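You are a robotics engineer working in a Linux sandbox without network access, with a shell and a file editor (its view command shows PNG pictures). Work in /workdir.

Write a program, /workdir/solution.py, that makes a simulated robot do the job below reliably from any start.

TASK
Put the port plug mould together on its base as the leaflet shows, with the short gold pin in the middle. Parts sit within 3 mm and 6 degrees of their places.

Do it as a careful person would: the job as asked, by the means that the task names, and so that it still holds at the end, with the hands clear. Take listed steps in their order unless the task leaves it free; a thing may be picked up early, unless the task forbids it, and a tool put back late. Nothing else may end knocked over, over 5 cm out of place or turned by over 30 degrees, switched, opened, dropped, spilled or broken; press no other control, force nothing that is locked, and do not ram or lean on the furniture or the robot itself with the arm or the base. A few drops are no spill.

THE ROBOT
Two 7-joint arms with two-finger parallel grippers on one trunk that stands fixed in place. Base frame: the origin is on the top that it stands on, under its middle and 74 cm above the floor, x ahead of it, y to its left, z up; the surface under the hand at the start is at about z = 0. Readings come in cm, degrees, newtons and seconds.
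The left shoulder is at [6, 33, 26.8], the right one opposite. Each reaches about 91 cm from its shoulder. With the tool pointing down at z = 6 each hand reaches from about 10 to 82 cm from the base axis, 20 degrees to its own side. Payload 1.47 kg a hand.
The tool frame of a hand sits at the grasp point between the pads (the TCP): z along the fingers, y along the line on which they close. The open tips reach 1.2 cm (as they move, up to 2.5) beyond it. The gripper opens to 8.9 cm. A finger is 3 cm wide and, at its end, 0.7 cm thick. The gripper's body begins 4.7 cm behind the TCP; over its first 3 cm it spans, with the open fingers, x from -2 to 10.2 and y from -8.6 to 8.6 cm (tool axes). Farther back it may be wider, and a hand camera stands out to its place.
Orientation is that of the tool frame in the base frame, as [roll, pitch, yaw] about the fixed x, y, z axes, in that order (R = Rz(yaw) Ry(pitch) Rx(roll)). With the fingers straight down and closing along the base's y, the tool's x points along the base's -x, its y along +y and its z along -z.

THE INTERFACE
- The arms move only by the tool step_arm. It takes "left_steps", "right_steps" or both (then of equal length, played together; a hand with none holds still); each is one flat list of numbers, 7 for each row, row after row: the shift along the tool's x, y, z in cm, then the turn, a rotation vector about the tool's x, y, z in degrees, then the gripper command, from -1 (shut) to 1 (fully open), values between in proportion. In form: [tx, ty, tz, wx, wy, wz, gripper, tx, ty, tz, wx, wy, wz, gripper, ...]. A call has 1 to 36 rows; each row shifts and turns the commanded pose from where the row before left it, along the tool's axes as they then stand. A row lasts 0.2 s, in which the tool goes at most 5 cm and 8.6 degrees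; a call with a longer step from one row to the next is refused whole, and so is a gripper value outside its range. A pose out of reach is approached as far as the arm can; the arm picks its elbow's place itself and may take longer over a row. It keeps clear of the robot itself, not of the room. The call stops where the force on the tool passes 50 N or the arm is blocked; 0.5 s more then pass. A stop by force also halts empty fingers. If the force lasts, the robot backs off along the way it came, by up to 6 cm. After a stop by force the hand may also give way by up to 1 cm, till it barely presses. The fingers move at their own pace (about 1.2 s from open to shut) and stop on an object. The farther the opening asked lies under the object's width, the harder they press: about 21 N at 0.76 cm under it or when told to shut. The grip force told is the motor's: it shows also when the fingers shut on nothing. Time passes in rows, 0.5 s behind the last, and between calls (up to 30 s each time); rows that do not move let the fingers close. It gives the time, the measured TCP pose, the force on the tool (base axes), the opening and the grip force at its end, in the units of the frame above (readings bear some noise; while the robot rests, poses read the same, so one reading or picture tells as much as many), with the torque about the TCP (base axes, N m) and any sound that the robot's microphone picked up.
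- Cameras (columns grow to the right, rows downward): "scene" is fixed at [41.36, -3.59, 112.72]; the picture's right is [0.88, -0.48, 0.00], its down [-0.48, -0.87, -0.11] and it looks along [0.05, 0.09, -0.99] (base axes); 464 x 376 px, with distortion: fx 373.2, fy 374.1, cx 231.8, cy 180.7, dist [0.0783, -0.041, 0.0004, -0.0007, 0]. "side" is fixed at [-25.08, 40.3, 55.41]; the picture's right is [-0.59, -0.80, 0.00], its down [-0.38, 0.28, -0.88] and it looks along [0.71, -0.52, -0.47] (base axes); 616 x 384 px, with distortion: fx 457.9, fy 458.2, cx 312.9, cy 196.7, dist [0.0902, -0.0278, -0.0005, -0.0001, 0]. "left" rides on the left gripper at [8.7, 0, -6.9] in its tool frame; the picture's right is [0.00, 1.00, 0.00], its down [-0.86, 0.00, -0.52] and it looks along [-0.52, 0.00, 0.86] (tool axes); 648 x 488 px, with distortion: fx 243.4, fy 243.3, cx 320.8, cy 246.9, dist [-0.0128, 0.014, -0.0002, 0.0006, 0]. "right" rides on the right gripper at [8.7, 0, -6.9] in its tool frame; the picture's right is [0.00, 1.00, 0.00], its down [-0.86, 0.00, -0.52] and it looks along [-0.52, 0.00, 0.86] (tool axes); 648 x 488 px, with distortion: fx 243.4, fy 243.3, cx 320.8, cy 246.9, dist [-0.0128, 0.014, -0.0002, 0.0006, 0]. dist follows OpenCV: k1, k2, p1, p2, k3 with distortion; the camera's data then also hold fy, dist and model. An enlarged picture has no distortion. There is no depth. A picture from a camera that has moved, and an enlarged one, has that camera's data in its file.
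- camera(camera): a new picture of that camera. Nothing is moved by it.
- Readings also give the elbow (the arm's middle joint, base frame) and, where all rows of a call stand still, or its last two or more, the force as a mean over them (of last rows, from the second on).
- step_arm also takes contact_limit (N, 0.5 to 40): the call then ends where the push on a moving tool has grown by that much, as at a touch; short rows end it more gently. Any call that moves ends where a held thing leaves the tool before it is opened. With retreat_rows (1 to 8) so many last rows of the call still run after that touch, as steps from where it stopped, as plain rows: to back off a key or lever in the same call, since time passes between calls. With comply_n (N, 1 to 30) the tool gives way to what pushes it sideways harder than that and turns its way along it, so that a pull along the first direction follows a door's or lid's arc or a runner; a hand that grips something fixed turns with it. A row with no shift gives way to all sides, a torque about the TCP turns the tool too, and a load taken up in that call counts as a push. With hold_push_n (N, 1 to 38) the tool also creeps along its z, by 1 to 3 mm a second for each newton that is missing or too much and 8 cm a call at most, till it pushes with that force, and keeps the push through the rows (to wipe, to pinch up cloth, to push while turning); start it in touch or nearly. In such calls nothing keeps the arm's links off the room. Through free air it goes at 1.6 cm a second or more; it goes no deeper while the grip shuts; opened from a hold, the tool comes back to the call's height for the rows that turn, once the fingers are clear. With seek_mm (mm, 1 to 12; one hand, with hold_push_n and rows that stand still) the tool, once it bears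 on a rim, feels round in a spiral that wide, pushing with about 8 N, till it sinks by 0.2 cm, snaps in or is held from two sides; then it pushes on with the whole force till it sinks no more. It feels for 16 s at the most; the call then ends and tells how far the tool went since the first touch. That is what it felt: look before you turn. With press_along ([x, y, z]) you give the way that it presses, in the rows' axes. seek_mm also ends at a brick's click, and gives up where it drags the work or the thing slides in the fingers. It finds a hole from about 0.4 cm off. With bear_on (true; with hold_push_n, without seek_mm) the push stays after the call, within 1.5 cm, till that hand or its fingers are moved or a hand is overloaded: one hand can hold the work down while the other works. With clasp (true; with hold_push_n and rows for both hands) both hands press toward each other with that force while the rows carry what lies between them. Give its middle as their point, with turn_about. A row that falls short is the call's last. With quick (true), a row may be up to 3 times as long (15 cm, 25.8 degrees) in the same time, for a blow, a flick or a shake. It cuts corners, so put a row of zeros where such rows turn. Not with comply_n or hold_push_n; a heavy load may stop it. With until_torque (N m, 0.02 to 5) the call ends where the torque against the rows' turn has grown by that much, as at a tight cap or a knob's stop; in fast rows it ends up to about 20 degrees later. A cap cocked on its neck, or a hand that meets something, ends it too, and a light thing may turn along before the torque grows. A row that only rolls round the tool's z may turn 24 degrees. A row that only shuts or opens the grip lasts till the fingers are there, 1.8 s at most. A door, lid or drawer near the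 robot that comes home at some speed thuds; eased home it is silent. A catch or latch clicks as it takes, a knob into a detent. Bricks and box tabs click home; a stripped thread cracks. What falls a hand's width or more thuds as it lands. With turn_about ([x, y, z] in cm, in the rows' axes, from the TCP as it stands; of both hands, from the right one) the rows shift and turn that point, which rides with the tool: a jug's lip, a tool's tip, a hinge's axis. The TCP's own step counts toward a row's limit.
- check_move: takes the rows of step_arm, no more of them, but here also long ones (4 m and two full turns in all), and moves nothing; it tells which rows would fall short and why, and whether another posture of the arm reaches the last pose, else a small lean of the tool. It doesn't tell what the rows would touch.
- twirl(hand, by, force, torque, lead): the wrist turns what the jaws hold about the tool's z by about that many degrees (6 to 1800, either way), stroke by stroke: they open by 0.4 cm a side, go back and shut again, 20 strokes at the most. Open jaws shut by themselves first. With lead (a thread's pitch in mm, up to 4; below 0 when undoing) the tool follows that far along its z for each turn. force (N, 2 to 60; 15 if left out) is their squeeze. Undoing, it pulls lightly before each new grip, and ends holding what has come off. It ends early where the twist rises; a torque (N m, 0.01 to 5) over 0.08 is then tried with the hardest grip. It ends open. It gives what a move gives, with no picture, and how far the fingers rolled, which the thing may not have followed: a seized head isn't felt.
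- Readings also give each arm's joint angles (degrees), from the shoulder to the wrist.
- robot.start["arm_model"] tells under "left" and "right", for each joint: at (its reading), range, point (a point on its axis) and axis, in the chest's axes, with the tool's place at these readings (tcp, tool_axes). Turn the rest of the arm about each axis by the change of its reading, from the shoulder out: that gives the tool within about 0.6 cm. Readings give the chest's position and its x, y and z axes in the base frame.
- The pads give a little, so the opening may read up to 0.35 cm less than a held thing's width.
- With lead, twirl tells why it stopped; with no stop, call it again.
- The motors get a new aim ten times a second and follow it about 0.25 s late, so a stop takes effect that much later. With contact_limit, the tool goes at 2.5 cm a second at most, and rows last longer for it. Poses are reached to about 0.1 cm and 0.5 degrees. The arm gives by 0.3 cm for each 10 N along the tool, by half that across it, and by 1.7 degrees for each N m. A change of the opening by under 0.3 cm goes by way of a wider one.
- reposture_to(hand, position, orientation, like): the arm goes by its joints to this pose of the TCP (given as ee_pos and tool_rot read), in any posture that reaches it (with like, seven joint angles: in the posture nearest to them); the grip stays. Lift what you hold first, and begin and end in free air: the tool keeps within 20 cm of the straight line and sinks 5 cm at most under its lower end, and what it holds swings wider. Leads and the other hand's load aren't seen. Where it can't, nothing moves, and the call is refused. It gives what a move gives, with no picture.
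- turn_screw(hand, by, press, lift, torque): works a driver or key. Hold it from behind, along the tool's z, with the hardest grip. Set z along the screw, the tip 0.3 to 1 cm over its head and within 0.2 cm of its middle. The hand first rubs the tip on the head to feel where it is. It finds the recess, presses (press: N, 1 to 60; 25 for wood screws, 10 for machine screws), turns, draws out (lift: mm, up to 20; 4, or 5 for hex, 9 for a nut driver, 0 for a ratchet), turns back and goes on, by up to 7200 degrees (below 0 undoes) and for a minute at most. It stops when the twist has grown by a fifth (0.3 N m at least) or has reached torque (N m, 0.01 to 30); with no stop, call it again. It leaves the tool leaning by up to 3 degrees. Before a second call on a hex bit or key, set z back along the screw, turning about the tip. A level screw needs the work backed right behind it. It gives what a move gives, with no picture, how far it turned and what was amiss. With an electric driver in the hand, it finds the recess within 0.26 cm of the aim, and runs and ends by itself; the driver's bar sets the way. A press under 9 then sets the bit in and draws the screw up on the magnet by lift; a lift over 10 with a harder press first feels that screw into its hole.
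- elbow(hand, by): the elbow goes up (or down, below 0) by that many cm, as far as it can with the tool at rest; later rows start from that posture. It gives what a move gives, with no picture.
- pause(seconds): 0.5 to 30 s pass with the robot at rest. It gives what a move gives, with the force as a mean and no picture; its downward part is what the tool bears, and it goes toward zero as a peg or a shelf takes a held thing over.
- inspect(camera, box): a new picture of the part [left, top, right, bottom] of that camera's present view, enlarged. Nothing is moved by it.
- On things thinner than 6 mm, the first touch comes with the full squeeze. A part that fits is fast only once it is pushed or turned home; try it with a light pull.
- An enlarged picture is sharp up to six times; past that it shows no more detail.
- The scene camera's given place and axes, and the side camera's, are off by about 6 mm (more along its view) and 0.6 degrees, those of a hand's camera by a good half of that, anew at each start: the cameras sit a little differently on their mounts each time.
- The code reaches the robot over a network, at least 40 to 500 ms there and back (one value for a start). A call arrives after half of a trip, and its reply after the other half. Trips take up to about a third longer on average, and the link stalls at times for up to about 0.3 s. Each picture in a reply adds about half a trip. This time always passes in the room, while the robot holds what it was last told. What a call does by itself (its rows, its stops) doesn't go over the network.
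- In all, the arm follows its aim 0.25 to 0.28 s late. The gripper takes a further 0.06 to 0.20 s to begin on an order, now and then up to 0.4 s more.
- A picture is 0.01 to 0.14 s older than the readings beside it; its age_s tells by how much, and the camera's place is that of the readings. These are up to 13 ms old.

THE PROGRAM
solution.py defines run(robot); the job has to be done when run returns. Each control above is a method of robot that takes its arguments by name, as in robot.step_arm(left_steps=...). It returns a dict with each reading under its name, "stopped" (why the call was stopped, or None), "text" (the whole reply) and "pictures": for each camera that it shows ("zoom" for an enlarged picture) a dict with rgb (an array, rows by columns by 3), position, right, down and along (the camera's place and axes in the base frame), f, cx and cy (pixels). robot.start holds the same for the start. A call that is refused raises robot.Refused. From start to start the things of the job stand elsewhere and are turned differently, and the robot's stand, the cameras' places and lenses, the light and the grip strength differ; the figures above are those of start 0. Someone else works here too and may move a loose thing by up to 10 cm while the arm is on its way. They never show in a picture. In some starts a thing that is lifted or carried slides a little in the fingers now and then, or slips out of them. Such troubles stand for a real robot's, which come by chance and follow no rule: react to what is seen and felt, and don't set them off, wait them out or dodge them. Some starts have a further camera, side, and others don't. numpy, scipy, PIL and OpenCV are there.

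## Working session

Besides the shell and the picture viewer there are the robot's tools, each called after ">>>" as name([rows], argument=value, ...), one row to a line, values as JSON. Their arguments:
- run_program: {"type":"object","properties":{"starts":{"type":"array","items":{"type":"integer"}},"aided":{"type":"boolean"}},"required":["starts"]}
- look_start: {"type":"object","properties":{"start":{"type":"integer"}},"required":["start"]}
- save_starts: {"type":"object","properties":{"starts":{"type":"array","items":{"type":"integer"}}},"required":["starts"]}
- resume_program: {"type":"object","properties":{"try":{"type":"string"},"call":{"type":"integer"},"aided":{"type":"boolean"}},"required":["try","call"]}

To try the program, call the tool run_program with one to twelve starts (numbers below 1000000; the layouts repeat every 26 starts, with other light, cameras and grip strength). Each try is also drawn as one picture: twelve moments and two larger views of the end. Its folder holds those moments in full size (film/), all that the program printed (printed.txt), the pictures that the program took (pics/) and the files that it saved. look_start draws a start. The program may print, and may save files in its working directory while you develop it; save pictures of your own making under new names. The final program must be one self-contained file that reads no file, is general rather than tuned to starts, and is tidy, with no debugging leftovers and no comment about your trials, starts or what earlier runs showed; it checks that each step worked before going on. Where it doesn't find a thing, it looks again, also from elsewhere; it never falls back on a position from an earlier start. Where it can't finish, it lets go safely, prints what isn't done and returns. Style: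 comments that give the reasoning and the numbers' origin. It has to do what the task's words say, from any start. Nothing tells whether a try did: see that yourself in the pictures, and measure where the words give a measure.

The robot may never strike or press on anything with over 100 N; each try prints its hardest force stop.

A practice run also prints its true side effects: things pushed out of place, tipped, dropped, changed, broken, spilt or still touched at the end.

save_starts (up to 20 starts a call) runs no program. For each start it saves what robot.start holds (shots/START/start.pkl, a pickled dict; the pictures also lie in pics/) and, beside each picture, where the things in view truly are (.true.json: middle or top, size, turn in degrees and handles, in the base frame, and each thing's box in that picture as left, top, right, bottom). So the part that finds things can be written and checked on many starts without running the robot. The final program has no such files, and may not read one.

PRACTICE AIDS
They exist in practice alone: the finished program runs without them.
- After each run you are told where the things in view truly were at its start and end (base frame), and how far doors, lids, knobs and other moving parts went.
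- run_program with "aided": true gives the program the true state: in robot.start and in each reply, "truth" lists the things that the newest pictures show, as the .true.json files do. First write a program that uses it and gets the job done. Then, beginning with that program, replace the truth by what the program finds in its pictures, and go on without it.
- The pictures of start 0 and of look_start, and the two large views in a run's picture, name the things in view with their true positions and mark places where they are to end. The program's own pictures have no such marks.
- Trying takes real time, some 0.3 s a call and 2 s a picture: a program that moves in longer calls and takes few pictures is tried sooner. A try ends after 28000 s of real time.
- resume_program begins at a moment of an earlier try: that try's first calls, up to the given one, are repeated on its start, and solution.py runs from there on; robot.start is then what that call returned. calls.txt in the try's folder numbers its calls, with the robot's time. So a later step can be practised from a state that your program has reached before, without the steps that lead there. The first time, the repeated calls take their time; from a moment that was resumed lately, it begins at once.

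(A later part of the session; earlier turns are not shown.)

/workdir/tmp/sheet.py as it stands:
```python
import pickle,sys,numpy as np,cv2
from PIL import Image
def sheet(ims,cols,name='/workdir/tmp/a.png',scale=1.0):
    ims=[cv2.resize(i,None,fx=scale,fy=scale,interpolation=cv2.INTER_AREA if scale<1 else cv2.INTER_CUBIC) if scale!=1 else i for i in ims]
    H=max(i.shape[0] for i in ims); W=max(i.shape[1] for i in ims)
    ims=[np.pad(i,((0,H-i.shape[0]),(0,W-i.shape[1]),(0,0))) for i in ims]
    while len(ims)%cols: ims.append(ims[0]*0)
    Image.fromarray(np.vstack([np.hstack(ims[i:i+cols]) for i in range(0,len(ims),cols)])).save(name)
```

```bash
cd /workdir; cat dev/debug.py dev/lib.py dev/ed.py tmp/ev.sh tmp/show.py
```

```text
# ---- development only: logging ----
import time as _time, pickle as _pickle, os as _os, sys as _sys
np.set_printoptions(precision=2,suppress=True,linewidth=200)
_LOG=open('log.txt','w'); _os.makedirs('fits',exist_ok=True); _N=[0,0]; _RIG=[None]
def log(*a):
    print(f'[{_N[0]} t{_RIG[0].now["time"] if _RIG[0] else 0:.0f} c{_time.process_time():.0f}]',*a,file=_LOG,flush=True)
def _p(T): return f'({T[0,3]:.2f},{T[1,3]:.2f},{T[2,3]:.2f} yaw{yaw_of(T):.1f} lean{min(lean_of(T),180-lean_of(T)):.1f})'
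class _Spy:
    def __init__(s,robot): s.r=robot; s.start=robot.start; s.Refused=robot.Refused
    def __getattr__(s,name):
        f=getattr(s.r,name)
        def call(**k):
            _N[0]+=1
            try: r=f(**k)
            except s.r.Refused as e:
                log('REFUSED',name,e); raise
            odd={a:b for a,b in r.items() if a not in s.start and 'mean force' not in a and 'joints allow' not in a and 'stopped' not in a and b is not None}
            if odd and name not in('camera','inspect'): log('  reply',odd)
            if r.get('truth'): s.truth=r['truth']
            return r
        return call
_init=Rig.__init__
def _i(s,robot): _init(s,_Spy(robot)); _RIG[0]=s
Rig.__init__=_i
_rows=Rig.rows
def _r(s,hand,poses,**k):
    stop=_rows(s,hand,poses,**k); T=s.tool(hand); n=s.now
    log(f'rows {hand[0]} n{len(poses)}',k or '',_p(T),'off',T[:3,3]-poses[-1][:3,3],twist(T@inverse(poses[-1])),'F',n[hand+'_force'],'w',n[hand+'_gripper_width'],'q',s.posture(hand).round(0).astype(int),(stop or '')[:110])
    return stop
Rig.rows=_r
_swing=Rig.swing
def _s(s,hand,goal):
    n=_N[0]; stop=_swing(s,hand,goal); T=s.tool(hand)
    log(f'swing {hand[0]} x{_N[0]-n}',_p(T),'off',T[:3,3]-s.aims[hand][:3,3],'q',s.posture(hand).round(0).astype(int),'dq',(s.posture(hand)-goal).round(0).astype(int),'F',s.now[hand+'_force'],'w',s.now[hand+'_gripper_width'],stop or '')
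    return stop
Rig.swing=_s
_look=Rig.look
def _l(s,camera,points=None):
    v=_look(s,camera,points)
    if v is not None: v.n=_N[0]; v.cam=camera; v.readings={k:x for k,x in s.now.items() if k not in('pictures','text','truth','arm_model')}; v.mount=s.mounts[camera].copy()
    if v is not None: _pickle.dump((v.cam,v.readings,v.mount),open(f'fits/{v.n:04d}.pkl','wb'))
    return v
Rig.look=_l
_fit=fit
def _name(shape): return next((k.name for k in [BASE,RACK]+[s.kind for s in STEPS] if k.shape is shape),'other').replace(' ','_')
def fit(thing,views,loose,others=(),reach=0.3,about=None,mount=None):
    f=_fit(thing,views,loose,others,reach,about,mount)
    log('fit',_name(thing.shape),[getattr(v,'n',0) for v in views],_p(f.pose),'d',f.pose[:3,3]-thing.pose[:3,3],twist(f.pose@inverse(thing.pose)),f'share {f.share:.2f} n{f.count}',*((mount[:3,3],twist(mount)) if mount is not None else ()))
    if len(views)==1 and getattr(views[0],'n',0):
        v=views[0]; im=v.rgb.copy(); P,uv,n=outline(Thing(thing.shape,f.pose),v,others)
        if len(P):
            g,ok=nearest_edges(v,uv,n,2)
            for p,o in zip(uv,ok&(abs(g)<1.2)): cv2.circle(im,(int(p[0]*16),int(p[1]*16)),20,(0,255,0) if o else (255,0,255),-1,cv2.LINE_AA,4)
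        _N[1]+=1; cv2.putText(im,f'{v.n} {_name(thing.shape)} {f.share:.2f}',(5,24),0,0.8,(255,255,0),2)
        cv2.imwrite(f'fits/{v.n:04d}_{_N[1]:04d}_{_name(thing.shape)}.jpg',im[...,::-1])
    return f
import glob,sys,pickle,time,os
sys.path.insert(0,'/workdir/tmp')
from PIL import Image
for _f in sorted(glob.glob('/workdir/src/[1-8]*.py')): exec(compile(open(_f).read(),_f,'exec'))
from truth import truth
from sheet import sheet
np.set_printoptions(precision=3,suppress=True,linewidth=170)
def draw(view,things,others=(),im=None,scale=1):
    if im is None: im=cv2.resize(view.rgb,None,fx=scale,fy=scale,interpolation=cv2.INTER_CUBIC)
    for t in things:
        P,uv,n=outline(t,view,[o for o in others if o is not t])
        if not len(P): continue
        g,f=nearest_edges(view,uv,n,2)
        for p,o in zip((uv+0.5)*scale-0.5,f&(abs(g)<1.2)): cv2.circle(im,(int(p[0]*16),int(p[1]*16)),14,(0,255,0) if o else (255,0,255),-1,cv2.LINE_AA,4)
    return im
def fit_dims(make,dims,free,pose,views,loose,others=(),reach=0.15,rounds=6,per_view=False):
    """alternate pose fit and linear dims fit (joint GN with numeric jacobian)"""
    dims=dict(dims); poses=[pose.copy() for v in views]
    for it in range(rounds):
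        R=[];G=[];W=[]; nv=len(views); nd=len(free)
        for k,v in enumerate(views):
            pose=poses[k]; sh=make(**dims); eye=moved(inverse(pose),v.eye); L,_=sh.edges(eye); A=moved(pose,L)
            P,uv,n=outline(Thing(sh,pose),v,others)
            idx=np.array([np.argmin(length(A-p)) for p in P])
            w=max(2,reach*v.zoom_at(pose[:3,3])*0.6**it); g,f=nearest_edges(v,uv,n,w)
            pull=np.einsum('ni,nij->nj',n,v.flow(P)); row=np.zeros((len(P),nd+6*nv))
            for j,name in enumerate(free):
                for e in (1e-4,-1e-4):
                    d=dict(dims); d[name]+=e; L2=make(**d).edges(eye)[0]
                    if len(L2)==len(L): break
                row[:,j]=(pull*((moved(pose,L2)-A)[idx]/e)).sum(1)
            kk=k if per_view else 0
            row[:,nd+6*kk:nd+6*kk+6]=np.hstack([pull,cross(P-pose[:3,3],pull)])
            R.append(row[f]);G.append(g[f]);W.append(np.full(f.sum(),max(.5,w/4)))
        R=np.vstack(R);G=np.concatenate(G);W=np.concatenate(W); st=np.r_[np.full(nd,1/0.3**2),np.tile(1/loose**2,nv)]; x=np.zeros(len(st))
        for _ in range(8):
            w=R.T/(W**2+(G-R@x)**2); x=np.linalg.solve(w@R+np.diag(st),w@G)
        for j,name in enumerate(free): dims[name]+=x[j]
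        for k in range(nv):
            kk=k if per_view else 0; poses[k]=nudged(poses[k],x[nd+6*kk:nd+6*kk+6],poses[k][:3,3])
    print(make.__name__,{k:round(float(dims[k]),3) for k in free},'mad',np.median(abs(G-R@x)).round(2),'at',poses[0][:3,3],round(yaw_of(poses[0]),2))
    return dims,poses
def body(d,chains,r=None,own=None):
    r=r or d; out=[Thing(MAST)]
    for h in HANDS:
        q=np.array([r[h+'_joint angles']]); T=frame(Rotation.from_euler('xyz',r[h+'_tool_rot'],degrees=True).as_matrix(),r[h+'_ee_pos'])
        out.append(Thing(Shape(balls=np.c_[chains[h].balls(q)[0],chains[h].radii])))
        out.append(Thing((fingers_and_nose if h==own else gripper)(r[h+'_gripper_width']),T))
    return out
def start_views(s):
    d=pickle.load(open(f'/workdir/shots/{s}/start.pkl','rb')); C={h:Chain(d,h) for h in HANDS}
    return d,C,{c:View(p,np.eye(4),body(d,C,own=c)) for c,p in d['pictures'].items()}
PAL=np.array([(170,130,90),(30,30,30),(128,128,128),(240,240,240),(0,80,255),(0,160,0),(255,0,0),(255,255,0),(255,110,0)],np.uint8)
NAMES={'cavity plate':CAVITY,'core insert':INSERT,'core plate':CORE,'cover plate':COVER,'ejector pin':STEEL_PIN,'ejector plate':EJECTOR,'locating ring':RING,'retainer plate':RETAINER,'return spring':SPRING,'spacer block':SPACER,'sprue bush':BUSH,'sprue puller':GOLD_PIN}
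def true_parts(T):
    return [Part(NAMES[t['name']],flat(*t['centre'][:2],t['yaw'],t['foot_top_z'][0])) for t in T if t['name'] in NAMES]
import json
class Run:
    """views of a debug run, by call number"""
        s.path=path=glob.glob(f'/workdir/runs/{path}*')[0]; n=int(path.split('start')[1])
        s.start=pickle.load(open(f'/workdir/shots/{n%26}/start.pkl','rb')); s.chains={h:Chain(s.start,h) for h in HANDS}
        pics=[f for f in sorted(glob.glob(path+'/pics/*.png'),key=lambda f:int(os.path.basename(f).split('_')[0])) if not os.path.basename(f).startswith('000_')]
        pk=sorted(glob.glob(path+'/fits/*.pkl')); s.pics={int(os.path.basename(p)[:4]):f for p,f in zip(pk,pics)}
        s.first={c:View(s.picture(f'{path}/pics/000_{c}.png'),np.eye(4),[]) for c in ('left','right','scene')}
    def picture(s,f):
        d=json.load(open(f[:-3]+'json')); d['rgb']=np.array(Image.open(f).convert('RGB')); return d
    def view(s,n):
        cam,r,mount=pickle.load(open(f'{s.path}/fits/{n:04d}.pkl','rb'))[:3]
        v=View(s.picture(s.pics[n]),mount,body(s.start,s.chains,r,cam),s.first[cam].wood[:2]); v.r=r; v.cam=cam; v.mount=mount
        v.tool=frame(Rotation.from_euler('xyz',r[cam+'_tool_rot'],degrees=True).as_matrix(),r[cam+'_ee_pos']) if cam in HANDS else None
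        return v
def sub(p,*pairs):
    p='/workdir/'+p; s=open(p).read()
    for a,b in pairs:
        assert a in s,(p,a)
        s=s.replace(a,b)
    open(p,'w').write(s)
def between(p,a,b,new):
    p='/workdir/'+p; s=open(p).read(); i=s.index(a); j=s.index(b,i) if b else len(s)
    open(p,'w').write(s[:i]+new+s[j:])
#!/bin/bash
# events of a run
grep -E "=== MOVE|SETBACK|gripped|SLID|lowered|seated|REFUSED|reply|NOTE" /workdir/runs/$1/log.txt | sed 's/ c[0-9]*\]/]/' | cut -c1-${2:-190}
import sys,glob,numpy as np
sys.path.insert(0,'/workdir/tmp')
from sheet import sheet
from PIL import Image
run=glob.glob(f'/workdir/runs/{sys.argv[1]}*')[0]; ims=[]
for n in sys.argv[2:]:
    fs=sorted(glob.glob(f'{run}/fits/{int(n):04d}_*.jpg'))
    if fs: ims.append(np.array(Image.open(fs[-1])))
    else:
        import os
        pics=[f for f in sorted(glob.glob(run+'/pics/*.png'),key=lambda f:int(os.path.basename(f).split('_')[0])) if not os.path.basename(f).startswith('000_')]
        pk=[int(os.path.basename(p)[:4]) for p in sorted(glob.glob(run+'/fits/*.pkl'))]
        ims.append(np.array(Image.open(pics[pk.index(int(n))]).convert('RGB')))
c=1 if len(ims)==1 else 2 if len(ims)<5 else 3 if len(ims)<10 else 4
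sheet(ims,c,scale={1:1.3,2:0.9,3:0.7,4:0.55}[c])
```

```bash
cd /workdir; tmp/ev.sh 014_start0 200 | head -150; ls runs/014_start0
```

```text
[60 t46] === MOVE cover plate left (69.23,-3.79,-0.15 yaw165.8 lean0.0) tool (69.13,-3.76,2.88 yaw-14.2 lean30.0) put
[69 t65] gripped cover plate 5.61 20.6 [ 0.04  0.   -0.09]
[72 t69] hold [-0.02  0.08  0.02] [ 0.    0.25 -0.17] 0.89 SLID
[84 t85] === MOVE ejector plate right (85.17,-6.72,-0.14 yaw88.6 lean0.0) tool (84.62,-7.02,4.09 yaw28.6 lean45.0) drag
[96 t112] SETBACK the hand fell short
[100 t119] === MOVE ejector plate right (71.37,-4.00,0.03 yaw88.4 lean0.0) tool (71.37,-4.00,2.39 yaw88.4 lean0.0) seat
[111 t136] gripped ejector plate 5.61 20.6 [0.03 0.   0.09]
[124 t152] lowered ejector plate (-0.01,-0.02,5.41 yaw0.1 lean0.2) off [0.   0.01] left 3.80 of 4.3 False [ 0.1  0.  -1.1]
[126 t156] lowered ejector plate (-0.03,-0.07,1.53 yaw0.1 lean0.1) off [0.02 0.07] left -0.07 of 4.3 False [2.3 0.2 3.4]
[130 t162] seated ejector plate [ 0.02 -0.01 -0.01] 0.9502762430939227 181 1.0
[130 t162] === MOVE gold pin left (27.34,-12.31,2.47 yaw-5.4 lean0.0) tool (27.34,-12.31,8.81 yaw-50.4 lean0.0) seat
[141 t177] gripped gold pin 0.79 21.0 [-0.01  0.   -0.03]
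[144 t180] hold [0.18 0.06 0.01] [-0.07  2.11  0.01] 0.69 SLID
[148 t187] hold [-0.23  0.04  0.02] [-0.1  -2.35 -0.  ] 1.00 SLID
[154 t193] lowered gold pin (0.02,0.09,2.74 yaw0.0 lean0.2) off [ 0.02 -0.09] left 0.37 of 0.4 True [0.4 0.2 0.3]
[157 t197] lowered gold pin (0.07,-0.04,2.73 yaw0.0 lean0.2) off [-0.02 -0.08] left 0.38 of 0.4 True [ 0.5 -0.4  0.6]
[160 t200] lowered gold pin (0.03,-0.03,2.74 yaw0.0 lean0.2) off [0.01 0.02] left 0.37 of 0.4 True [ 0.5 -0.6  0.9]
[163 t204] lowered gold pin (0.05,0.12,2.73 yaw0.0 lean0.2) off [-0.01 -0.12] left 0.36 of 0.4 True [-0.1 -1.1 -0.1]
[167 t207] lowered gold pin (0.04,-0.13,2.74 yaw0.0 lean0.1) off [-0.01  0.13] left 0.37 of 0.4 True [ 0.4 -0.4  0. ]
[170 t210] lowered gold pin (0.16,0.01,2.72 yaw0.0 lean0.1) off [-0.11 -0.02] left 0.35 of 0.4 True [ 1.1 -0.1 -0.1]
[173 t214] lowered gold pin (-0.07,0.04,2.74 yaw0.0 lean0.1) off [ 0.1  -0.05] left 0.37 of 0.4 True [ 0.6 -0.9  0.1]
[176 t217] lowered gold pin (0.09,-0.18,2.73 yaw0.0 lean0.1) off [-0.05  0.16] left 0.36 of 0.4 True [0.5 0.  1.1]
[177 t217] hold [-0.11 -0.01  0.  ] [ 0.04 -1.26  0.01] 1.00 SLID
[180 t221] lowered gold pin (0.26,0.10,2.30 yaw0.0 lean1.1) off [-0.03 -0.12] left 0.34 of 0.4 False [ 1.4 -0.8  0.5]
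[183 t224] lowered gold pin (0.13,0.08,2.71 yaw0.0 lean1.2) off [ 0.01 -0.11] left 0.34 of 0.4 True [ 0.9 -0.9  0.7]
[186 t228] lowered gold pin (0.05,0.01,2.73 yaw0.0 lean1.2) off [ 0.16 -0.07] left 0.34 of 0.4 True [ 0.  -0.8  1. ]
[189 t231] lowered gold pin (0.18,0.08,2.32 yaw0.0 lean1.3) off [-0.03 -0.11] left -0.05 of 0.4 False [-1.2 -2.4  1.7]
[193 t236] seated gold pin [-0.   -0.04  0.  ] 0.9315068493150684 73 1.0
[193 t236] === MOVE ejector pin left (31.74,-12.83,2.47 yaw-5.4 lean0.0) tool (31.74,-12.83,10.01 yaw-20.4 lean0.0) seat
[203 t247] gripped ejector pin 0.77 20.6 [-0.06  0.    0.01]
[206 t251] hold [ 0.23  0.08 -0.04] [-0.14  1.52  0.02] 0.68 SLID
[212 t260] hold [-0.2   0.01  0.02] [-0.05 -1.61  0.  ] 0.89 SLID
[216 t265] lowered ejector pin (-1.98,0.01,2.82 yaw-0.1 lean0.3) off [ 0.02 -0.02] left 0.45 of 0.4 True [-0.6 -0.1  1.4]
[219 t269] lowered ejector pin (-2.08,-0.08,2.81 yaw-0.1 lean0.3) off [ 0.09 -0.  ] left 0.45 of 0.4 True [-0.6  0.1  0.4]
[222 t272] lowered ejector pin (-1.95,-0.14,2.80 yaw-0.1 lean0.3) off [0.06 0.01] left 0.45 of 0.4 True [-1.3  0.5  0.4]
[225 t276] lowered ejector pin (-2.01,0.11,2.41 yaw-0.2 lean0.0) off [ 0.03 -0.16] left 0.04 of 0.4 False [-1.7 -0.6  3.1]
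[229 t281] seated ejector pin [ 0.   -0.05  0.  ] 0.9 70 0.7721519
[229 t281] === MOVE ejector pin left (22.76,-11.98,2.47 yaw-5.4 lean0.0) tool (22.76,-11.98,10.01 yaw-35.4 lean0.0) seat
[238 t294] gripped ejector pin 0.8 20.9 [-0.09  0.    0.05]
[241 t297] hold [ 0.04  0.1  -0.03] [-0.2   0.04 -0.01] 0.89 SLID
[251 t310] lowered ejector pin (2.08,-0.16,2.81 yaw-0.1 lean0.3) off [ 0.06 -0.06] left 0.44 of 0.4 True [-0.8  0.1  2. ]
[254 t314] lowered ejector pin (2.01,0.04,2.81 yaw-0.1 lean0.3) off [ 0.07 -0.1 ] left 0.43 of 0.4 True [0.2 0.  0.2]
[257 t317] lowered ejector pin (2.04,-0.08,2.81 yaw-0.1 lean0.3) off [0.04 0.02] left 0.44 of 0.4 True [0.2 0.1 1.9]
[260 t321] lowered ejector pin (1.95,0.08,2.80 yaw-0.1 lean0.3) off [ 0.12 -0.15] left 0.43 of 0.4 True [-0.1  0.5  0.7]
[264 t325] lowered ejector pin (1.96,-0.17,2.81 yaw-0.1 lean0.3) off [0.12 0.1 ] left 0.44 of 0.4 True [-0.2  0.3  0.8]
[267 t328] lowered ejector pin (2.16,-0.02,2.78 yaw-0.1 lean0.2) off [-0.1  -0.03] left 0.41 of 0.4 True [0.5 0.5 1.2]
[270 t332] lowered ejector pin (1.89,0.02,2.78 yaw-0.1 lean0.3) off [ 0.19 -0.09] left 0.41 of 0.4 True [-0.5 -0.1  0.8]
[273 t336] lowered ejector pin (2.05,-0.19,2.81 yaw-0.1 lean0.3) off [0.02 0.13] left 0.44 of 0.4 True [-0.4  0.5  1.4]
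[277 t339] lowered ejector pin (2.09,0.04,2.78 yaw-0.1 lean0.3) off [-0.03 -0.09] left 0.41 of 0.4 True [-0.3  0.9  1.1]
[280 t343] lowered ejector pin (1.82,-0.14,2.81 yaw-0.1 lean0.2) off [0.24 0.08] left 0.44 of 0.4 True [-0.6  1.1  0.2]
[283 t346] lowered ejector pin (2.04,-0.12,2.79 yaw-0.1 lean0.2) off [0.1  0.03] left 0.43 of 0.4 True [-0.7  0.3  1.4]
[286 t350] lowered ejector pin (2.11,-0.14,2.78 yaw-0.1 lean0.2) off [-0.06  0.09] left 0.41 of 0.4 True [-0.9 -0.1  1.2]
[287 t350] hold [-0.32 -0.02 -0.03] [ 0.07 -3.36  0.02] 0.90 SLID
[290 t354] lowered ejector pin (2.36,-0.06,2.80 yaw-0.1 lean3.5) off [ 0.11 -0.08] left 0.40 of 0.4 True [-0.2  0.1  1.4]
[293 t357] lowered ejector pin (2.25,-0.22,2.81 yaw-0.1 lean3.5) off [0.12 0.14] left 0.41 of 0.4 True [-0.8  0.7  1. ]
[294 t358] SETBACK the ejector pin doesn't go home
[299 t364] hold [-0.1  -0.01  0.  ] [ 0.08 -0.87  0.02] 0.92 SLID
[307 t374] lowered ejector pin (2.10,-0.05,2.79 yaw-0.1 lean0.2) off [ 0.08 -0.06] left 0.43 of 0.4 True [-0.4 -0.4 -0.1]
[310 t378] lowered ejector pin (2.06,-0.15,2.78 yaw-0.1 lean0.2) off [0.1  0.04] left 0.44 of 0.4 True [-0.3 -0.4  0.1]
[313 t381] lowered ejector pin (2.03,-0.10,2.79 yaw-0.1 lean0.2) off [0.04 0.04] left 0.42 of 0.4 True [-0.7  0.1 -0.7]
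[316 t385] lowered ejector pin (1.93,0.10,2.38 yaw-0.1 lean0.4) off [ 0.05 -0.13] left 0.01 of 0.4 False [-1.4  0.   3.4]
[320 t389] seated ejector pin [-0.02 -0.03 -0.  ] 0.9393939393939394 66 0.72
[320 t389] === MOVE retainer plate left (62.59,23.53,0.02 yaw152.3 lean0.0) tool (62.59,23.53,2.37 yaw-27.7 lean0.0) seat
[329 t403] gripped retainer plate 5.61 21.0 [-0.05  0.   -0.05]
[342 t417] lowered retainer plate (-0.01,-0.09,8.72 yaw-0.1 lean0.4) off [-0.01  0.07] left 5.91 of 6.4 False [1.5 0.2 1. ]
[344 t421] lowered retainer plate (0.04,0.17,2.82 yaw0.0 lean0.3) off [-0.05 -0.2 ] left 0.04 of 6.4 False [-0.9 -2.9  5.3]
[348 t427] seated retainer plate [-0.03 -0.01  0.02] 0.9555555555555556 90 1.0
[348 t427] === MOVE spring left (41.32,-11.47,-0.00 yaw-0.0 lean0.0) tool (41.32,-11.47,3.40 yaw-15.0 lean0.0) seat
[358 t439] gripped spring 1.56 21.1 [-0.01  0.    0.06]
[361 t443] hold [ 0.12  0.05 -0.1 ] [0.01 0.1  0.01] 0.78 SLID
[367 t450] hold [ 0.06  0.   -0.08] [ 0.01  0.96 -0.  ] 0.74 SLID
[371 t455] lowered spring (-3.73,0.09,5.42 yaw-0.1 lean0.2) off [ 0.02 -0.08] left 1.61 of 2.1 False [ 2.8 -1.4 -0.3]
[373 t458] lowered spring (-3.80,0.14,3.97 yaw-0.1 lean0.1) off [ 0.1  -0.14] left 0.17 of 2.1 False [-2.   0.9  8.1]
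[375 t459] lowered spring (-3.84,0.19,3.97 yaw-0.1 lean0.1) off [ 0.14 -0.18] left 0.17 of 2.1 False [-2.5  1.8  7.8]
[377 t461] lowered spring (-3.84,0.19,3.97 yaw-0.1 lean0.1) off [ 0.14 -0.19] left 0.17 of 2.1 False [-3.3  2.2  8.1]
[379 t463] lowered spring (-3.84,0.19,3.97 yaw-0.1 lean0.1) off [ 0.14 -0.19] left 0.17 of 2.1 False [-2.3  2.   8.5]
[381 t465] lowered spring (-3.86,0.20,3.97 yaw-0.1 lean0.1) off [ 0.14 -0.19] left 0.17 of 2.1 False [-3.2  2.   8.7]
[383 t467] lowered spring (-3.86,0.20,3.97 yaw-0.1 lean0.1) off [ 0.16 -0.2 ] left 0.17 of 2.1 False [-3.2  1.3  8.8]
[385 t468] lowered spring (-3.86,0.20,3.97 yaw-0.1 lean0.1) off [ 0.16 -0.2 ] left 0.17 of 2.1 False [-2.5  2.3  8.2]
[387 t470] lowered spring (-3.85,0.21,3.97 yaw-0.1 lean0.1) off [ 0.16 -0.2 ] left 0.17 of 2.1 False [-3.1  2.1  6.9]
[389 t472] lowered spring (-3.85,0.21,3.97 yaw-0.1 lean0.1) off [ 0.15 -0.21] left 0.17 of 2.1 False [-2.5  2.6  7.8]
[391 t474] lowered spring (-3.85,0.21,3.97 yaw-0.1 lean0.1) off [ 0.15 -0.21] left 0.17 of 2.1 False [-2.1  1.2  9.3]
[393 t476] lowered spring (-3.85,0.21,3.97 yaw-0.1 lean0.1) off [ 0.15 -0.21] left 0.17 of 2.1 False [-2.2  2.2  8.2]
[395 t478] lowered spring (-3.86,0.21,3.97 yaw-0.1 lean0.1) off [ 0.16 -0.21] left 0.17 of 2.1 False [-2.8  2.8  8.3]
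[397 t479] lowered spring (-3.86,0.21,3.97 yaw-0.2 lean0.1) off [ 0.16 -0.21] left 0.17 of 2.1 False [-3.1  2.4  7.7]
[397 t479] SETBACK the spring doesn't go home
[410 t494] lowered spring (-3.72,0.06,5.40 yaw-0.2 lean0.2) off [-0.01 -0.08] left 1.69 of 2.1 False [ 0.7 -2.  -0.1]
[412 t496] lowered spring (-3.78,0.10,3.96 yaw-0.1 lean0.1) off [ 0.08 -0.1 ] left 0.16 of 2.1 False [-1.7  0.7  6.9]
[416 t501] seated spring [ 0.   -0.07  0.  ] 0.9191919191919192 99 1.0
[416 t501] === MOVE spring left (32.47,3.18,-0.00 yaw-0.0 lean0.0) tool (32.47,3.18,3.40 yaw-45.0 lean0.0) seat
[425 t514] gripped spring 1.61 20.7 [-0.06  0.    0.05]
[430 t519] hold [ 0.08  0.04 -0.02] [ 0.    1.08 -0.  ] 0.67 SLID
[438 t529] lowered spring (3.81,0.08,5.44 yaw-0.2 lean0.2) off [-0.12 -0.08] left 1.65 of 2.1 False [-2.6 -2.   0.4]
[440 t531] lowered spring (3.81,0.13,3.77 yaw-0.1 lean0.5) off [-0.14 -0.13] left -0.03 of 2.1 False [-2.   0.6  4.6]
[444 t536] seated spring [ 0.01 -0.05  0.  ] 0.8947368421052632 76 1.0
[444 t536] === MOVE spacer block left (51.01,-11.98,-0.03 yaw133.7 lean0.0) tool (51.01,-11.98,5.39 yaw-46.3 lean0.0) seat
[453 t551] gripped spacer block 5.58 21.3 [ 0.02  0.   -0.02]
[456 t555] hold [ 0.21  0.04 -0.07] [0.02 1.96 0.01] 0.72 SLID
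[458 t556] hold [-0.2   0.06  0.09] [-0.03 -1.86  0.01] 1.00 SLID
[466 t563] lowered spacer block (-6.11,0.14,10.53 yaw-0.3 lean0.3) off [-0.07 -0.11] left 8.92 of 9.6 False [-1.  -2.3 -0.9]
[468 t568] lowered spacer block (-6.13,0.17,1.54 yaw-0.1 lean0.2) off [-0.08 -0.16] left -0.06 of 9.6 False [-3.3  1.9  3.5]
[472 t574] seated spacer block [-0.06 -0.04 -0.04] 0.8333333333333334 78 1.0
[472 t574] === MOVE spacer block left (25.40,-28.76,-0.03 yaw126.7 lean0.0) tool (25.26,-28.58,5.40 yaw126.7 lean15.0) seat
[481 t591] gripped spacer block 5.59 20.9 [-0.11  0.   -0.01]
[484 t595] hold [ 0.09  0.05 -0.03] [-0.03  0.18  0.11] 0.83 SLID
[494 t605] lowered spacer block (6.22,-0.01,10.70 yaw-179.9 lean0.2) off [-0.02  0.03] left 9.07 of 9.6 False [-0.1  0.3 -0.2]
[496 t611] lowered spacer block (6.19,-0.03,1.61 yaw-179.9 lean0.2) off [0.02 0.04] left 0.01 of 9.6 False [0.  0.  3.6]
[500 t617] seated spacer block [ 0.04 -0.03 -0.04] 0.9090909090909091 77 1.0
[500 t617] === MOVE core plate right (67.29,-15.25,-0.06 yaw-3.5 lean0.0) tool (67.28,-15.25,2.49 yaw-3.5 lean0.0) seat
[510 t633] gripped core plate 5.59 21.0 [ 0.05  0.   -0.  ]
[523 t645] lowered core plate (-0.10,0.03,10.81 yaw-0.1 lean0.2) off [ 0.09 -0.03] left 4.61 of 5.0 False [3.2 1.7 1.6]
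[525 t649] lowered core plate (-0.11,-0.01,6.21 yaw0.1 lean0.0) off [0.1  0.02] left 0.01 of 5.0 False [0.1 0.3 6.2]
[529 t655] seated core plate [-0.01  0.02  0.01] 0.9061032863849765 213 0.9353448
[529 t655] === MOVE core insert right (26.84,6.00,0.00 yaw0.0 lean0.0) tool (26.84,6.00,3.63 yaw30.0 lean0.0) seat
[539 t669] gripped core insert 1.61 21.2 [ 0.18  0.   -0.01]
[552 t684] lowered core insert (-1.98,-0.01,8.75 yaw-0.4 lean0.2) off [0.05 0.01] left 1.55 of 2.0 False [ 0.7 -0.9 -0.9]
[554 t686] lowered core insert (-1.99,-0.02,7.12 yaw-0.3 lean0.3) off [0.02 0.03] left -0.07 of 2.0 False [ 1.1 -0.6  2.3]
[558 t691] seated core insert [-0.04 -0.   -0.  ] 0.8961038961038961 77 1.0
[558 t691] === MOVE core insert right (14.34,5.11,-0.00 yaw0.0 lean0.0) tool (14.34,5.11,3.63 yaw45.0 lean0.0) seat
[569 t704] gripped core insert 1.6 21.0 [ 0.04  0.   -0.04]
[582 t720] lowered core insert (2.06,-0.05,8.73 yaw-0.2 lean0.1) off [-0.01  0.02] left 1.52 of 2.0 False [-0.2  0.7 -1. ]
[584 t722] lowered core insert (2.04,-0.07,7.08 yaw-0.2 lean0.1) off [0.01 0.03] left -0.12 of 2.0 False [-0.8  0.1  4.1]
[588 t726] seated core insert [-0.03  0.   -0.  ] 0.935064935064935 77 1.0
[588 t726] === MOVE cavity plate left (72.01,6.08,-0.08 yaw5.9 lean0.0) tool (72.01,6.08,2.59 yaw5.9 lean0.0) seat
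[598 t744] gripped cavity plate 5.61 20.6 [-0.17  0.    0.09]
[611 t756] lowered cavity plate (0.05,0.15,10.72 yaw-0.0 lean0.3) off [-0.06 -0.14] left 2.75 of 3.2 False [ 1.8 -2.6  0.1]
[613 t759] lowered cavity plate (0.03,0.13,7.98 yaw-0.0 lean0.2) off [-0.02 -0.12] left -0.02 of 3.2 False [1.  0.1 4.3]
[617 t764] seated cavity plate [-0.02 -0.05 -0.05] 0.903954802259887 177 0.99176955
[617 t764] === MOVE cover plate left (83.09,24.28,-0.09 yaw-179.9 lean0.1) tool (82.98,24.29,2.88 yaw0.2 lean30.0) seat
[626 t778] gripped cover plate 5.61 20.9 [-0.03  0.   -0.11]
[629 t781] hold [0.   0.08 0.02] [ 0.    0.43 -0.11] 0.94 SLID
[640 t793] lowered cover plate (-0.01,0.16,10.66 yaw-0.0 lean0.2) off [ 0.   -0.15] left 0.77 of 1.0 False [-1.6 -3.7 -0.7]
[643 t797] lowered cover plate (0.02,0.21,10.72 yaw-0.0 lean0.2) off [-0.01 -0.22] left 0.53 of 1.0 False [-0.4 -1.2  0.7]
[645 t799] lowered cover plate (0.00,0.25,10.16 yaw-0.0 lean0.3) off [ 0.   -0.26] left -0.04 of 1.0 False [-0.6 -0.8  5.6]
[649 t804] seated cover plate [-0.04 -0.05 -0.09] 1.0 184 0.96
[649 t804] === MOVE sprue bush left (31.40,8.00,0.00 yaw-0.0 lean0.0) tool (31.38,7.99,6.12 yaw30.0 lean0.0) seat
[658 t816] gripped sprue bush 2.56 21.0 [-0.11  0.    0.01]
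[661 t820] hold [ 0.09  0.09 -0.02] [-0.01  0.69 -0.01] 0.85 SLID
[671 t831] lowered sprue bush (-0.07,0.04,10.88 yaw29.9 lean0.1) off [ 0.02 -0.06] left 2.93 of 3.4 False [ 0.3  0.5 -0.1]
[673 t834] lowered sprue bush (-0.13,0.08,8.09 yaw29.9 lean0.1) off [ 0.07 -0.1 ] left 0.16 of 3.4 False [-1.8  1.1  5.9]
[677 t839] seated sprue bush [-0.   -0.03  0.  ] 0.8472222222222222 72 1.0
[677 t839] === MOVE locating ring left (41.27,15.91,0.01 yaw-0.0 lean0.0) tool (41.27,15.91,2.49 yaw45.0 lean0.0) seat
[686 t852] gripped locating ring 4.99 20.4 [-0.13  0.   -0.04]
[689 t856] hold [ 0.06  0.04 -0.06] [-0.01  1.29 -0.01] 0.77 SLID
[699 t866] lowered locating ring (-0.11,-0.04,12.05 yaw29.8 lean0.1) off [ 0.07 -0.05] left 0.66 of 1.2 False [-0.4 -0.4  0.3]
[701 t868] lowered locating ring (-0.23,0.07,11.48 yaw29.8 lean0.1) off [ 0.18 -0.15] left 0.14 of 1.2 False [ 1.1 -0.3  5.3]
[705 t873] seated locating ring [-0.08 -0.   -0.02] 0.8472222222222222 72 1.0
calls.txt
film
film.png
fits
log.txt
pics
printed.txt
solution.py
```

View /workdir/start0/pics/000_scene.png

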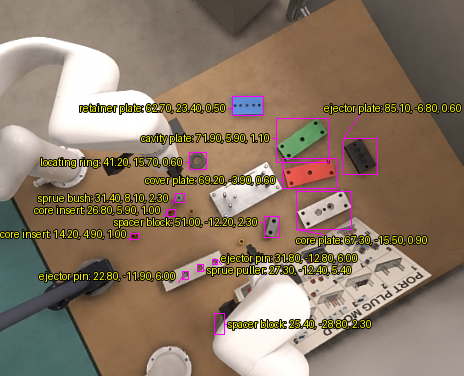

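```bash
cd /workdir; export OMP_NUM_THREADS=1; grep -n -E "^\[(13[6-9]|14[0-9]|15[0-4]) " runs/014_start0/log.txt | cut -c1-220 | head -70; python3 tmp/show.py 014_start0 140 144 146 148 150 177
```

```text
233:[136 t168 c22] fit gold_pin [136] (27.35,-12.24,2.60 yaw-5.4 lean0.0) d [ 0.01 -0.01 -0.  ] [ 0. -0.  0.] share 1.00 n44
234:[137 t173 c22] rows l n7 {'contact_limit': 4} (27.32,-12.27,11.73 yaw-50.6 lean0.1) off [-0.03 -0.03  0.02] [ 0.08  0.06 -0.2 ] F [0.2, 0.1, 0.3] w 2.22 q [ 61  14   4 119  -1  47  15] 
235:[138 t173 c23] fit gold_pin [138] (27.35,-12.27,2.60 yaw-5.4 lean0.0) d [-0.   -0.04 -0.  ] [ 0. -0. -0.] share 1.00 n44
236:[139 t175 c23] rows l n5 {'contact_limit': 4} (27.38,-12.30,8.80 yaw-50.6 lean0.1) off [ 0.03 -0.03 -0.01] [ 0.08  0.06 -0.2 ] F [0.2, -0.3, 0.8] w 2.22 q [ 61  17   4 120  -2  43  15] 
237:[140 t175 c23] fit gold_pin [140] (27.37,-12.26,2.60 yaw129.6 lean0.0) d [ 0.03  0.01 -0.  ] [0. 0. 0.] share 1.00 n44
238:[141 t177 c23] rows l n1  (27.37,-12.29,8.80 yaw-50.6 lean0.1) off [ 0.02 -0.01 -0.01] [ 0.06  0.05 -0.16] F [-0.2, 0.2, -0.7] w 0.79 q [ 61  17   4 120  -2  43  15] 
239:[141 t177 c23] gripped gold pin 0.79 21.0 [-0.01  0.   -0.03]
240:[142 t179 c23] rows l n6  (27.38,-12.25,11.72 yaw-50.6 lean0.1) off [0.03 0.03 0.01] [ 0.06  0.05 -0.16] F [0.4, -0.1, -0.9] w 0.79 q [ 61  14   4 119  -1  47  15] 
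241:[143 t180 c23] rows l n7  (27.44,-12.29,20.76 yaw-50.6 lean0.1) off [ 0.09 -0.01  0.05] [-0.    0.13 -0.16] F [0.1, 0.4, -0.3] w 0.79 q [ 60   7   5 112  -1  61  14] 
242:[144 t180 c23] fit gold_pin [144] (27.56,-12.12,14.54 yaw129.6 lean0.1) d [-0.02 -0.01  0.  ] [-0.01  0.01  0.  ] share 0.47 n57
243:[144 t180 c23] fit gold_pin [144] (27.63,-12.27,14.58 yaw129.6 lean1.4) d [ 0.06 -0.16  0.04] [-1.04 -0.77 -0.01] share 0.62 n61
244:[144 t180 c23] fit gold_pin [144] (27.05,-11.47,14.39 yaw129.6 lean5.9) d [ 0.15 -0.18 -0.19] [-0.81 -0.68 -0.01] share 0.27 n48
245:[144 t180 c23] fit gold_pin [144] (27.30,-11.77,14.54 yaw129.6 lean0.8) d [ 0.04 -0.05 -0.  ] [-0.57 -0.48 -0.  ] share 0.25 n52
246:[144 t180 c23] fit gold_pin [144] (27.55,-12.20,14.55 yaw129.6 lean5.9) d [-0.06 -0.04 -0.02] [0.81 0.79 0.03] share 0.58 n60
247:[144 t180 c23] fit gold_pin [144] (27.03,-11.44,14.15 yaw129.6 lean4.2) d [ 0.13 -0.16  0.02] [-2.13 -1.76 -0.01] share 0.29 n51
248:[144 t180 c23] fit gold_pin [144] (27.22,-11.69,14.10 yaw129.6 lean0.3) d [-0.03  0.04  0.01] [0.31 0.26 0.  ] share 0.30 n54
249:[144 t180 c23] fit gold_pin [144] (27.52,-12.11,14.11 yaw129.6 lean5.6) d [-0.09  0.05 -0.01] [1.1  0.97 0.02] share 0.36 n59
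250:[144 t180 c23] fit gold_pin [144] (26.93,-11.28,13.69 yaw129.6 lean6.1) d [0.04 0.   0.02] [-0.62 -0.57 -0.05] share 0.35 n52
251:[144 t180 c23] fit gold_pin [144] (27.28,-11.78,13.64 yaw129.6 lean0.6) d [ 0.03 -0.06  0.  ] [-0.45 -0.34  0.01] share 0.34 n59
252:[144 t180 c23] fit gold_pin [144] (27.42,-11.98,13.83 yaw129.6 lean5.6) d [-0.19  0.18  0.15] [1.06 0.95 0.03] share 0.32 n59
253:[144 t180 c23] fit gold_pin [144] (27.27,-11.77,14.63 yaw129.6 lean5.5) d [ 0.05 -0.09  0.05] [-1.07 -0.89 -0.  ] share 0.37 n52
254:[144 t180 c23] fit gold_pin [144] (27.63,-12.27,14.58 yaw129.6 lean1.4) d [ 0.06 -0.16  0.04] [-1.04 -0.77 -0.01] share 0.62 n61
255:[144 t180 c23] fit gold_pin [144] (27.64,-12.29,14.53 yaw129.6 lean2.2) d [-0.29  0.26 -0.04] [ 3.73  3.16 -0.01] share 0.69 n61
256:[144 t180 c23] fit gold_pin [144] (27.20,-11.70,14.18 yaw129.6 lean6.8) d [-0.02 -0.03  0.06] [-0.16 -0.1   0.01] share 0.41 n54
257:[144 t180 c23] fit gold_pin [144] (27.44,-12.03,14.11 yaw129.6 lean1.7) d [-0.13  0.07  0.02] [1.31 1.2  0.01] share 0.46 n61
258:[144 t180 c23] fit gold_pin [144] (28.05,-12.76,14.15 yaw129.6 lean8.7) d [ 0.12 -0.21  0.03] [-1.32 -1.04 -0.02] share 0.34 n62
259:[144 t180 c23] fit gold_pin [144] (27.24,-11.79,13.70 yaw129.6 lean6.2) d [ 0.03 -0.11  0.02] [-0.67 -0.42  0.03] share 0.43 n61
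260:[144 t180 c23] fit gold_pin [144] (27.27,-11.84,13.72 yaw129.6 lean3.7) d [-0.3   0.27  0.08] [2.82 2.45 0.04] share 0.49 n61
261:[144 t180 c23] fit gold_pin [144] (28.11,-12.82,13.65 yaw129.6 lean9.0) d [ 0.18 -0.28 -0.02] [-1.49 -1.17 -0.03] share 0.29 n63
262:[144 t180 c23] fit gold_pin [144] (27.61,-12.22,14.61 yaw129.6 lean4.9) d [ 0.08 -0.16  0.03] [-1.6  -1.2  -0.01] share 0.49 n59
263:[144 t180 c23] fit gold_pin [144] (27.61,-12.22,14.54 yaw129.6 lean4.1) d [-0.28  0.28 -0.  ] [ 3.14  2.69 -0.01] share 0.44 n59
264:[144 t180 c23] fit gold_pin [144] (28.41,-13.17,14.60 yaw129.5 lean9.3) d [ 0.16 -0.23  0.03] [-1.76 -1.41 -0.04] share 0.32 n63
265:[144 t180 c23] fit gold_pin [144] (27.43,-12.00,14.19 yaw129.6 lean7.5) d [-0.1   0.05  0.06] [0.34 0.4  0.01] share 0.42 n59
266:[144 t180 c23] fit gold_pin [144] (27.96,-12.64,14.13 yaw129.6 lean1.4) d [ 0.08 -0.14  0.04] [-1.07 -0.82 -0.04] share 0.27 n62
267:[144 t180 c23] fit gold_pin [144] (28.25,-12.98,14.11 yaw129.5 lean6.9) d [ 0.   -0.05 -0.01] [ 0.13  0.15 -0.04] share 0.32 n63
268:[144 t180 c23] fit gold_pin [144] (27.24,-11.79,13.76 yaw129.6 lean10.3) d [-0.29  0.27  0.09] [2.55 2.23 0.03] share 0.45 n62
269:[144 t180 c23] fit gold_pin [144] (28.08,-12.77,13.67 yaw129.5 lean2.6) d [ 0.19 -0.28  0.03] [-1.98 -1.58 -0.04] share 0.30 n64
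270:[144 t180 c23] fit gold_pin [144] (28.14,-12.84,13.71 yaw129.6 lean6.0) d [-0.11  0.09  0.04] [ 0.81  0.7  -0.03] share 0.31 n64
271:[144 t180 c23] hold [0.18 0.06 0.01] [-0.07  2.11  0.01] 0.69 SLID
272:[145 t183 c23] swing l x1 (49.72,0.76,20.72 yaw-0.1 lean2.3) off [0.1  0.08 0.03] q [35 16  1 99  1 66 36] dq [-1  0  1  0  0  0  0] F [0.0, 0.9, -0.3] w 0.79 
273:[146 t183 c23] fit gold_pin [146] (49.78,0.91,14.48 yaw-179.8 lean0.3) d [-0.   -0.01  0.  ] [-0.01  0.01 -0.  ] share 0.73 n62
274:[146 t183 c23] fit gold_pin [146] (49.73,0.90,14.47 yaw-179.8 lean0.6) d [-0.06 -0.02 -0.01] [-0.05  0.56  0.  ] share 0.74 n62
275:[146 t183 c23] hold [-0.    0.01  0.  ] [-0.01 -0.01  0.  ] 0.73 
276:[146 t183 c23] fit base [146] (49.55,0.63,0.04 yaw-179.9 lean0.0) d [ 0.   -0.01 -0.  ] [-0.    0.    0.02] share 0.83 n307
277:[146 t183 c23] fit ejector_plate [146] (49.53,0.63,1.63 yaw-179.9 lean0.0) d [-0.   -0.01 -0.  ] [-0.   -0.    0.02] share 0.93 n184
278:[147 t187 c23] rows l n7 {'contact_limit': 4} (49.63,0.68,11.04 yaw-0.1 lean2.3) off [ 0.02 -0.    0.01] [ 0.23 -0.   -0.04] F [-0.3, -0.5, -0.7] w 0.79 q [ 35  23   1 106   1  53  36] 
279:[148 t187 c23] fit gold_pin [148] (49.63,0.85,4.83 yaw-180.0 lean0.3) d [ 0.   -0.01 -0.  ] [-0.01  0.   -0.  ] share 0.82 n61
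280:[148 t187 c24] fit gold_pin [148] (49.39,0.83,4.82 yaw-179.9 lean2.4) d [-0.23 -0.03 -0.01] [-0.1   2.35  0.03] share 1.00 n60
281:[148 t187 c24] hold [-0.23  0.04  0.02] [-0.1  -2.35 -0.  ] 1.00 SLID
282:[148 t187 c24] fit base [148] (49.50,0.64,0.04 yaw-179.9 lean0.0) d [-0.05  0.01  0.  ] [-0.   -0.    0.01] share 0.76 n172
283:[148 t187 c24] fit ejector_plate [148] (49.47,0.66,1.63 yaw-179.8 lean0.0) d [-0.01  0.01 -0.01] [ 0.   -0.    0.02] share 0.87 n125
284:[149 t188 c24] rows l n1 {'contact_limit': 4} (49.56,0.66,9.90 yaw-0.1 lean0.1) off [ 0.04 -0.07  0.07] [-0.17 -0.05 -0.05] F [0.6, -0.3, 0.4] w 0.79 q [ 36  22   1 110  -1  48  37] 
285:[150 t188 c24] fit gold_pin [150] (49.59,0.79,3.68 yaw-180.0 lean0.0) d [-0. -0. -0.] [-0.01  0.    0.  ] share 0.98 n60
286:[150 t188 c24] fit gold_pin [150] (49.59,0.79,3.68 yaw-180.0 lean0.1) d [-0.   -0.01 -0.  ] [-0.04  0.09  0.  ] share 0.98 n60
287:[150 t188 c24] hold [-0.  0.  0.] [-0.01 -0.   -0.  ] 0.98 
288:[150 t188 c24] fit base [150] (49.51,0.63,0.04 yaw-179.9 lean0.0) d [ 0.01 -0.01 -0.  ] [-0.   -0.    0.04] share 0.76 n164
289:[150 t188 c24] fit ejector_plate [150] (49.47,0.65,1.61 yaw-179.8 lean0.0) d [-0.01  0.   -0.01] [ 0.   -0.   -0.05] share 0.87 n106
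290:[151 t190 c24] rows l n1 {'contact_limit': 4} (49.62,0.73,9.24 yaw-0.1 lean0.2) off [ 0.09  0.01 -0.08] [-0.08 -0.05 -0.04] F [0.2, -0.2, -1.2] w 0.79 q [ 36  23   1 110  -1  47  37] 
291:[153 t192 c24] rows l n4 {'contact_limit': 7} (49.55,0.63,8.99 yaw-0.1 lean0.2) off [ 0.02 -0.09  0.47] [-0.08 -0.05 -0.04] F [-0.8, -0.1, 1.3] w 0.79 q [ 36  23   1 110  -1  47  37] stopped in row 4 (left hand): the
292:[154 t193 c24] lowered gold pin (0.02,0.09,2.74 yaw0.0 lean0.2) off [ 0.02 -0.09] left 0.37 of 0.4 True [0.4 0.2 0.3]
293:[154 t193 c24] CAUGHT
```

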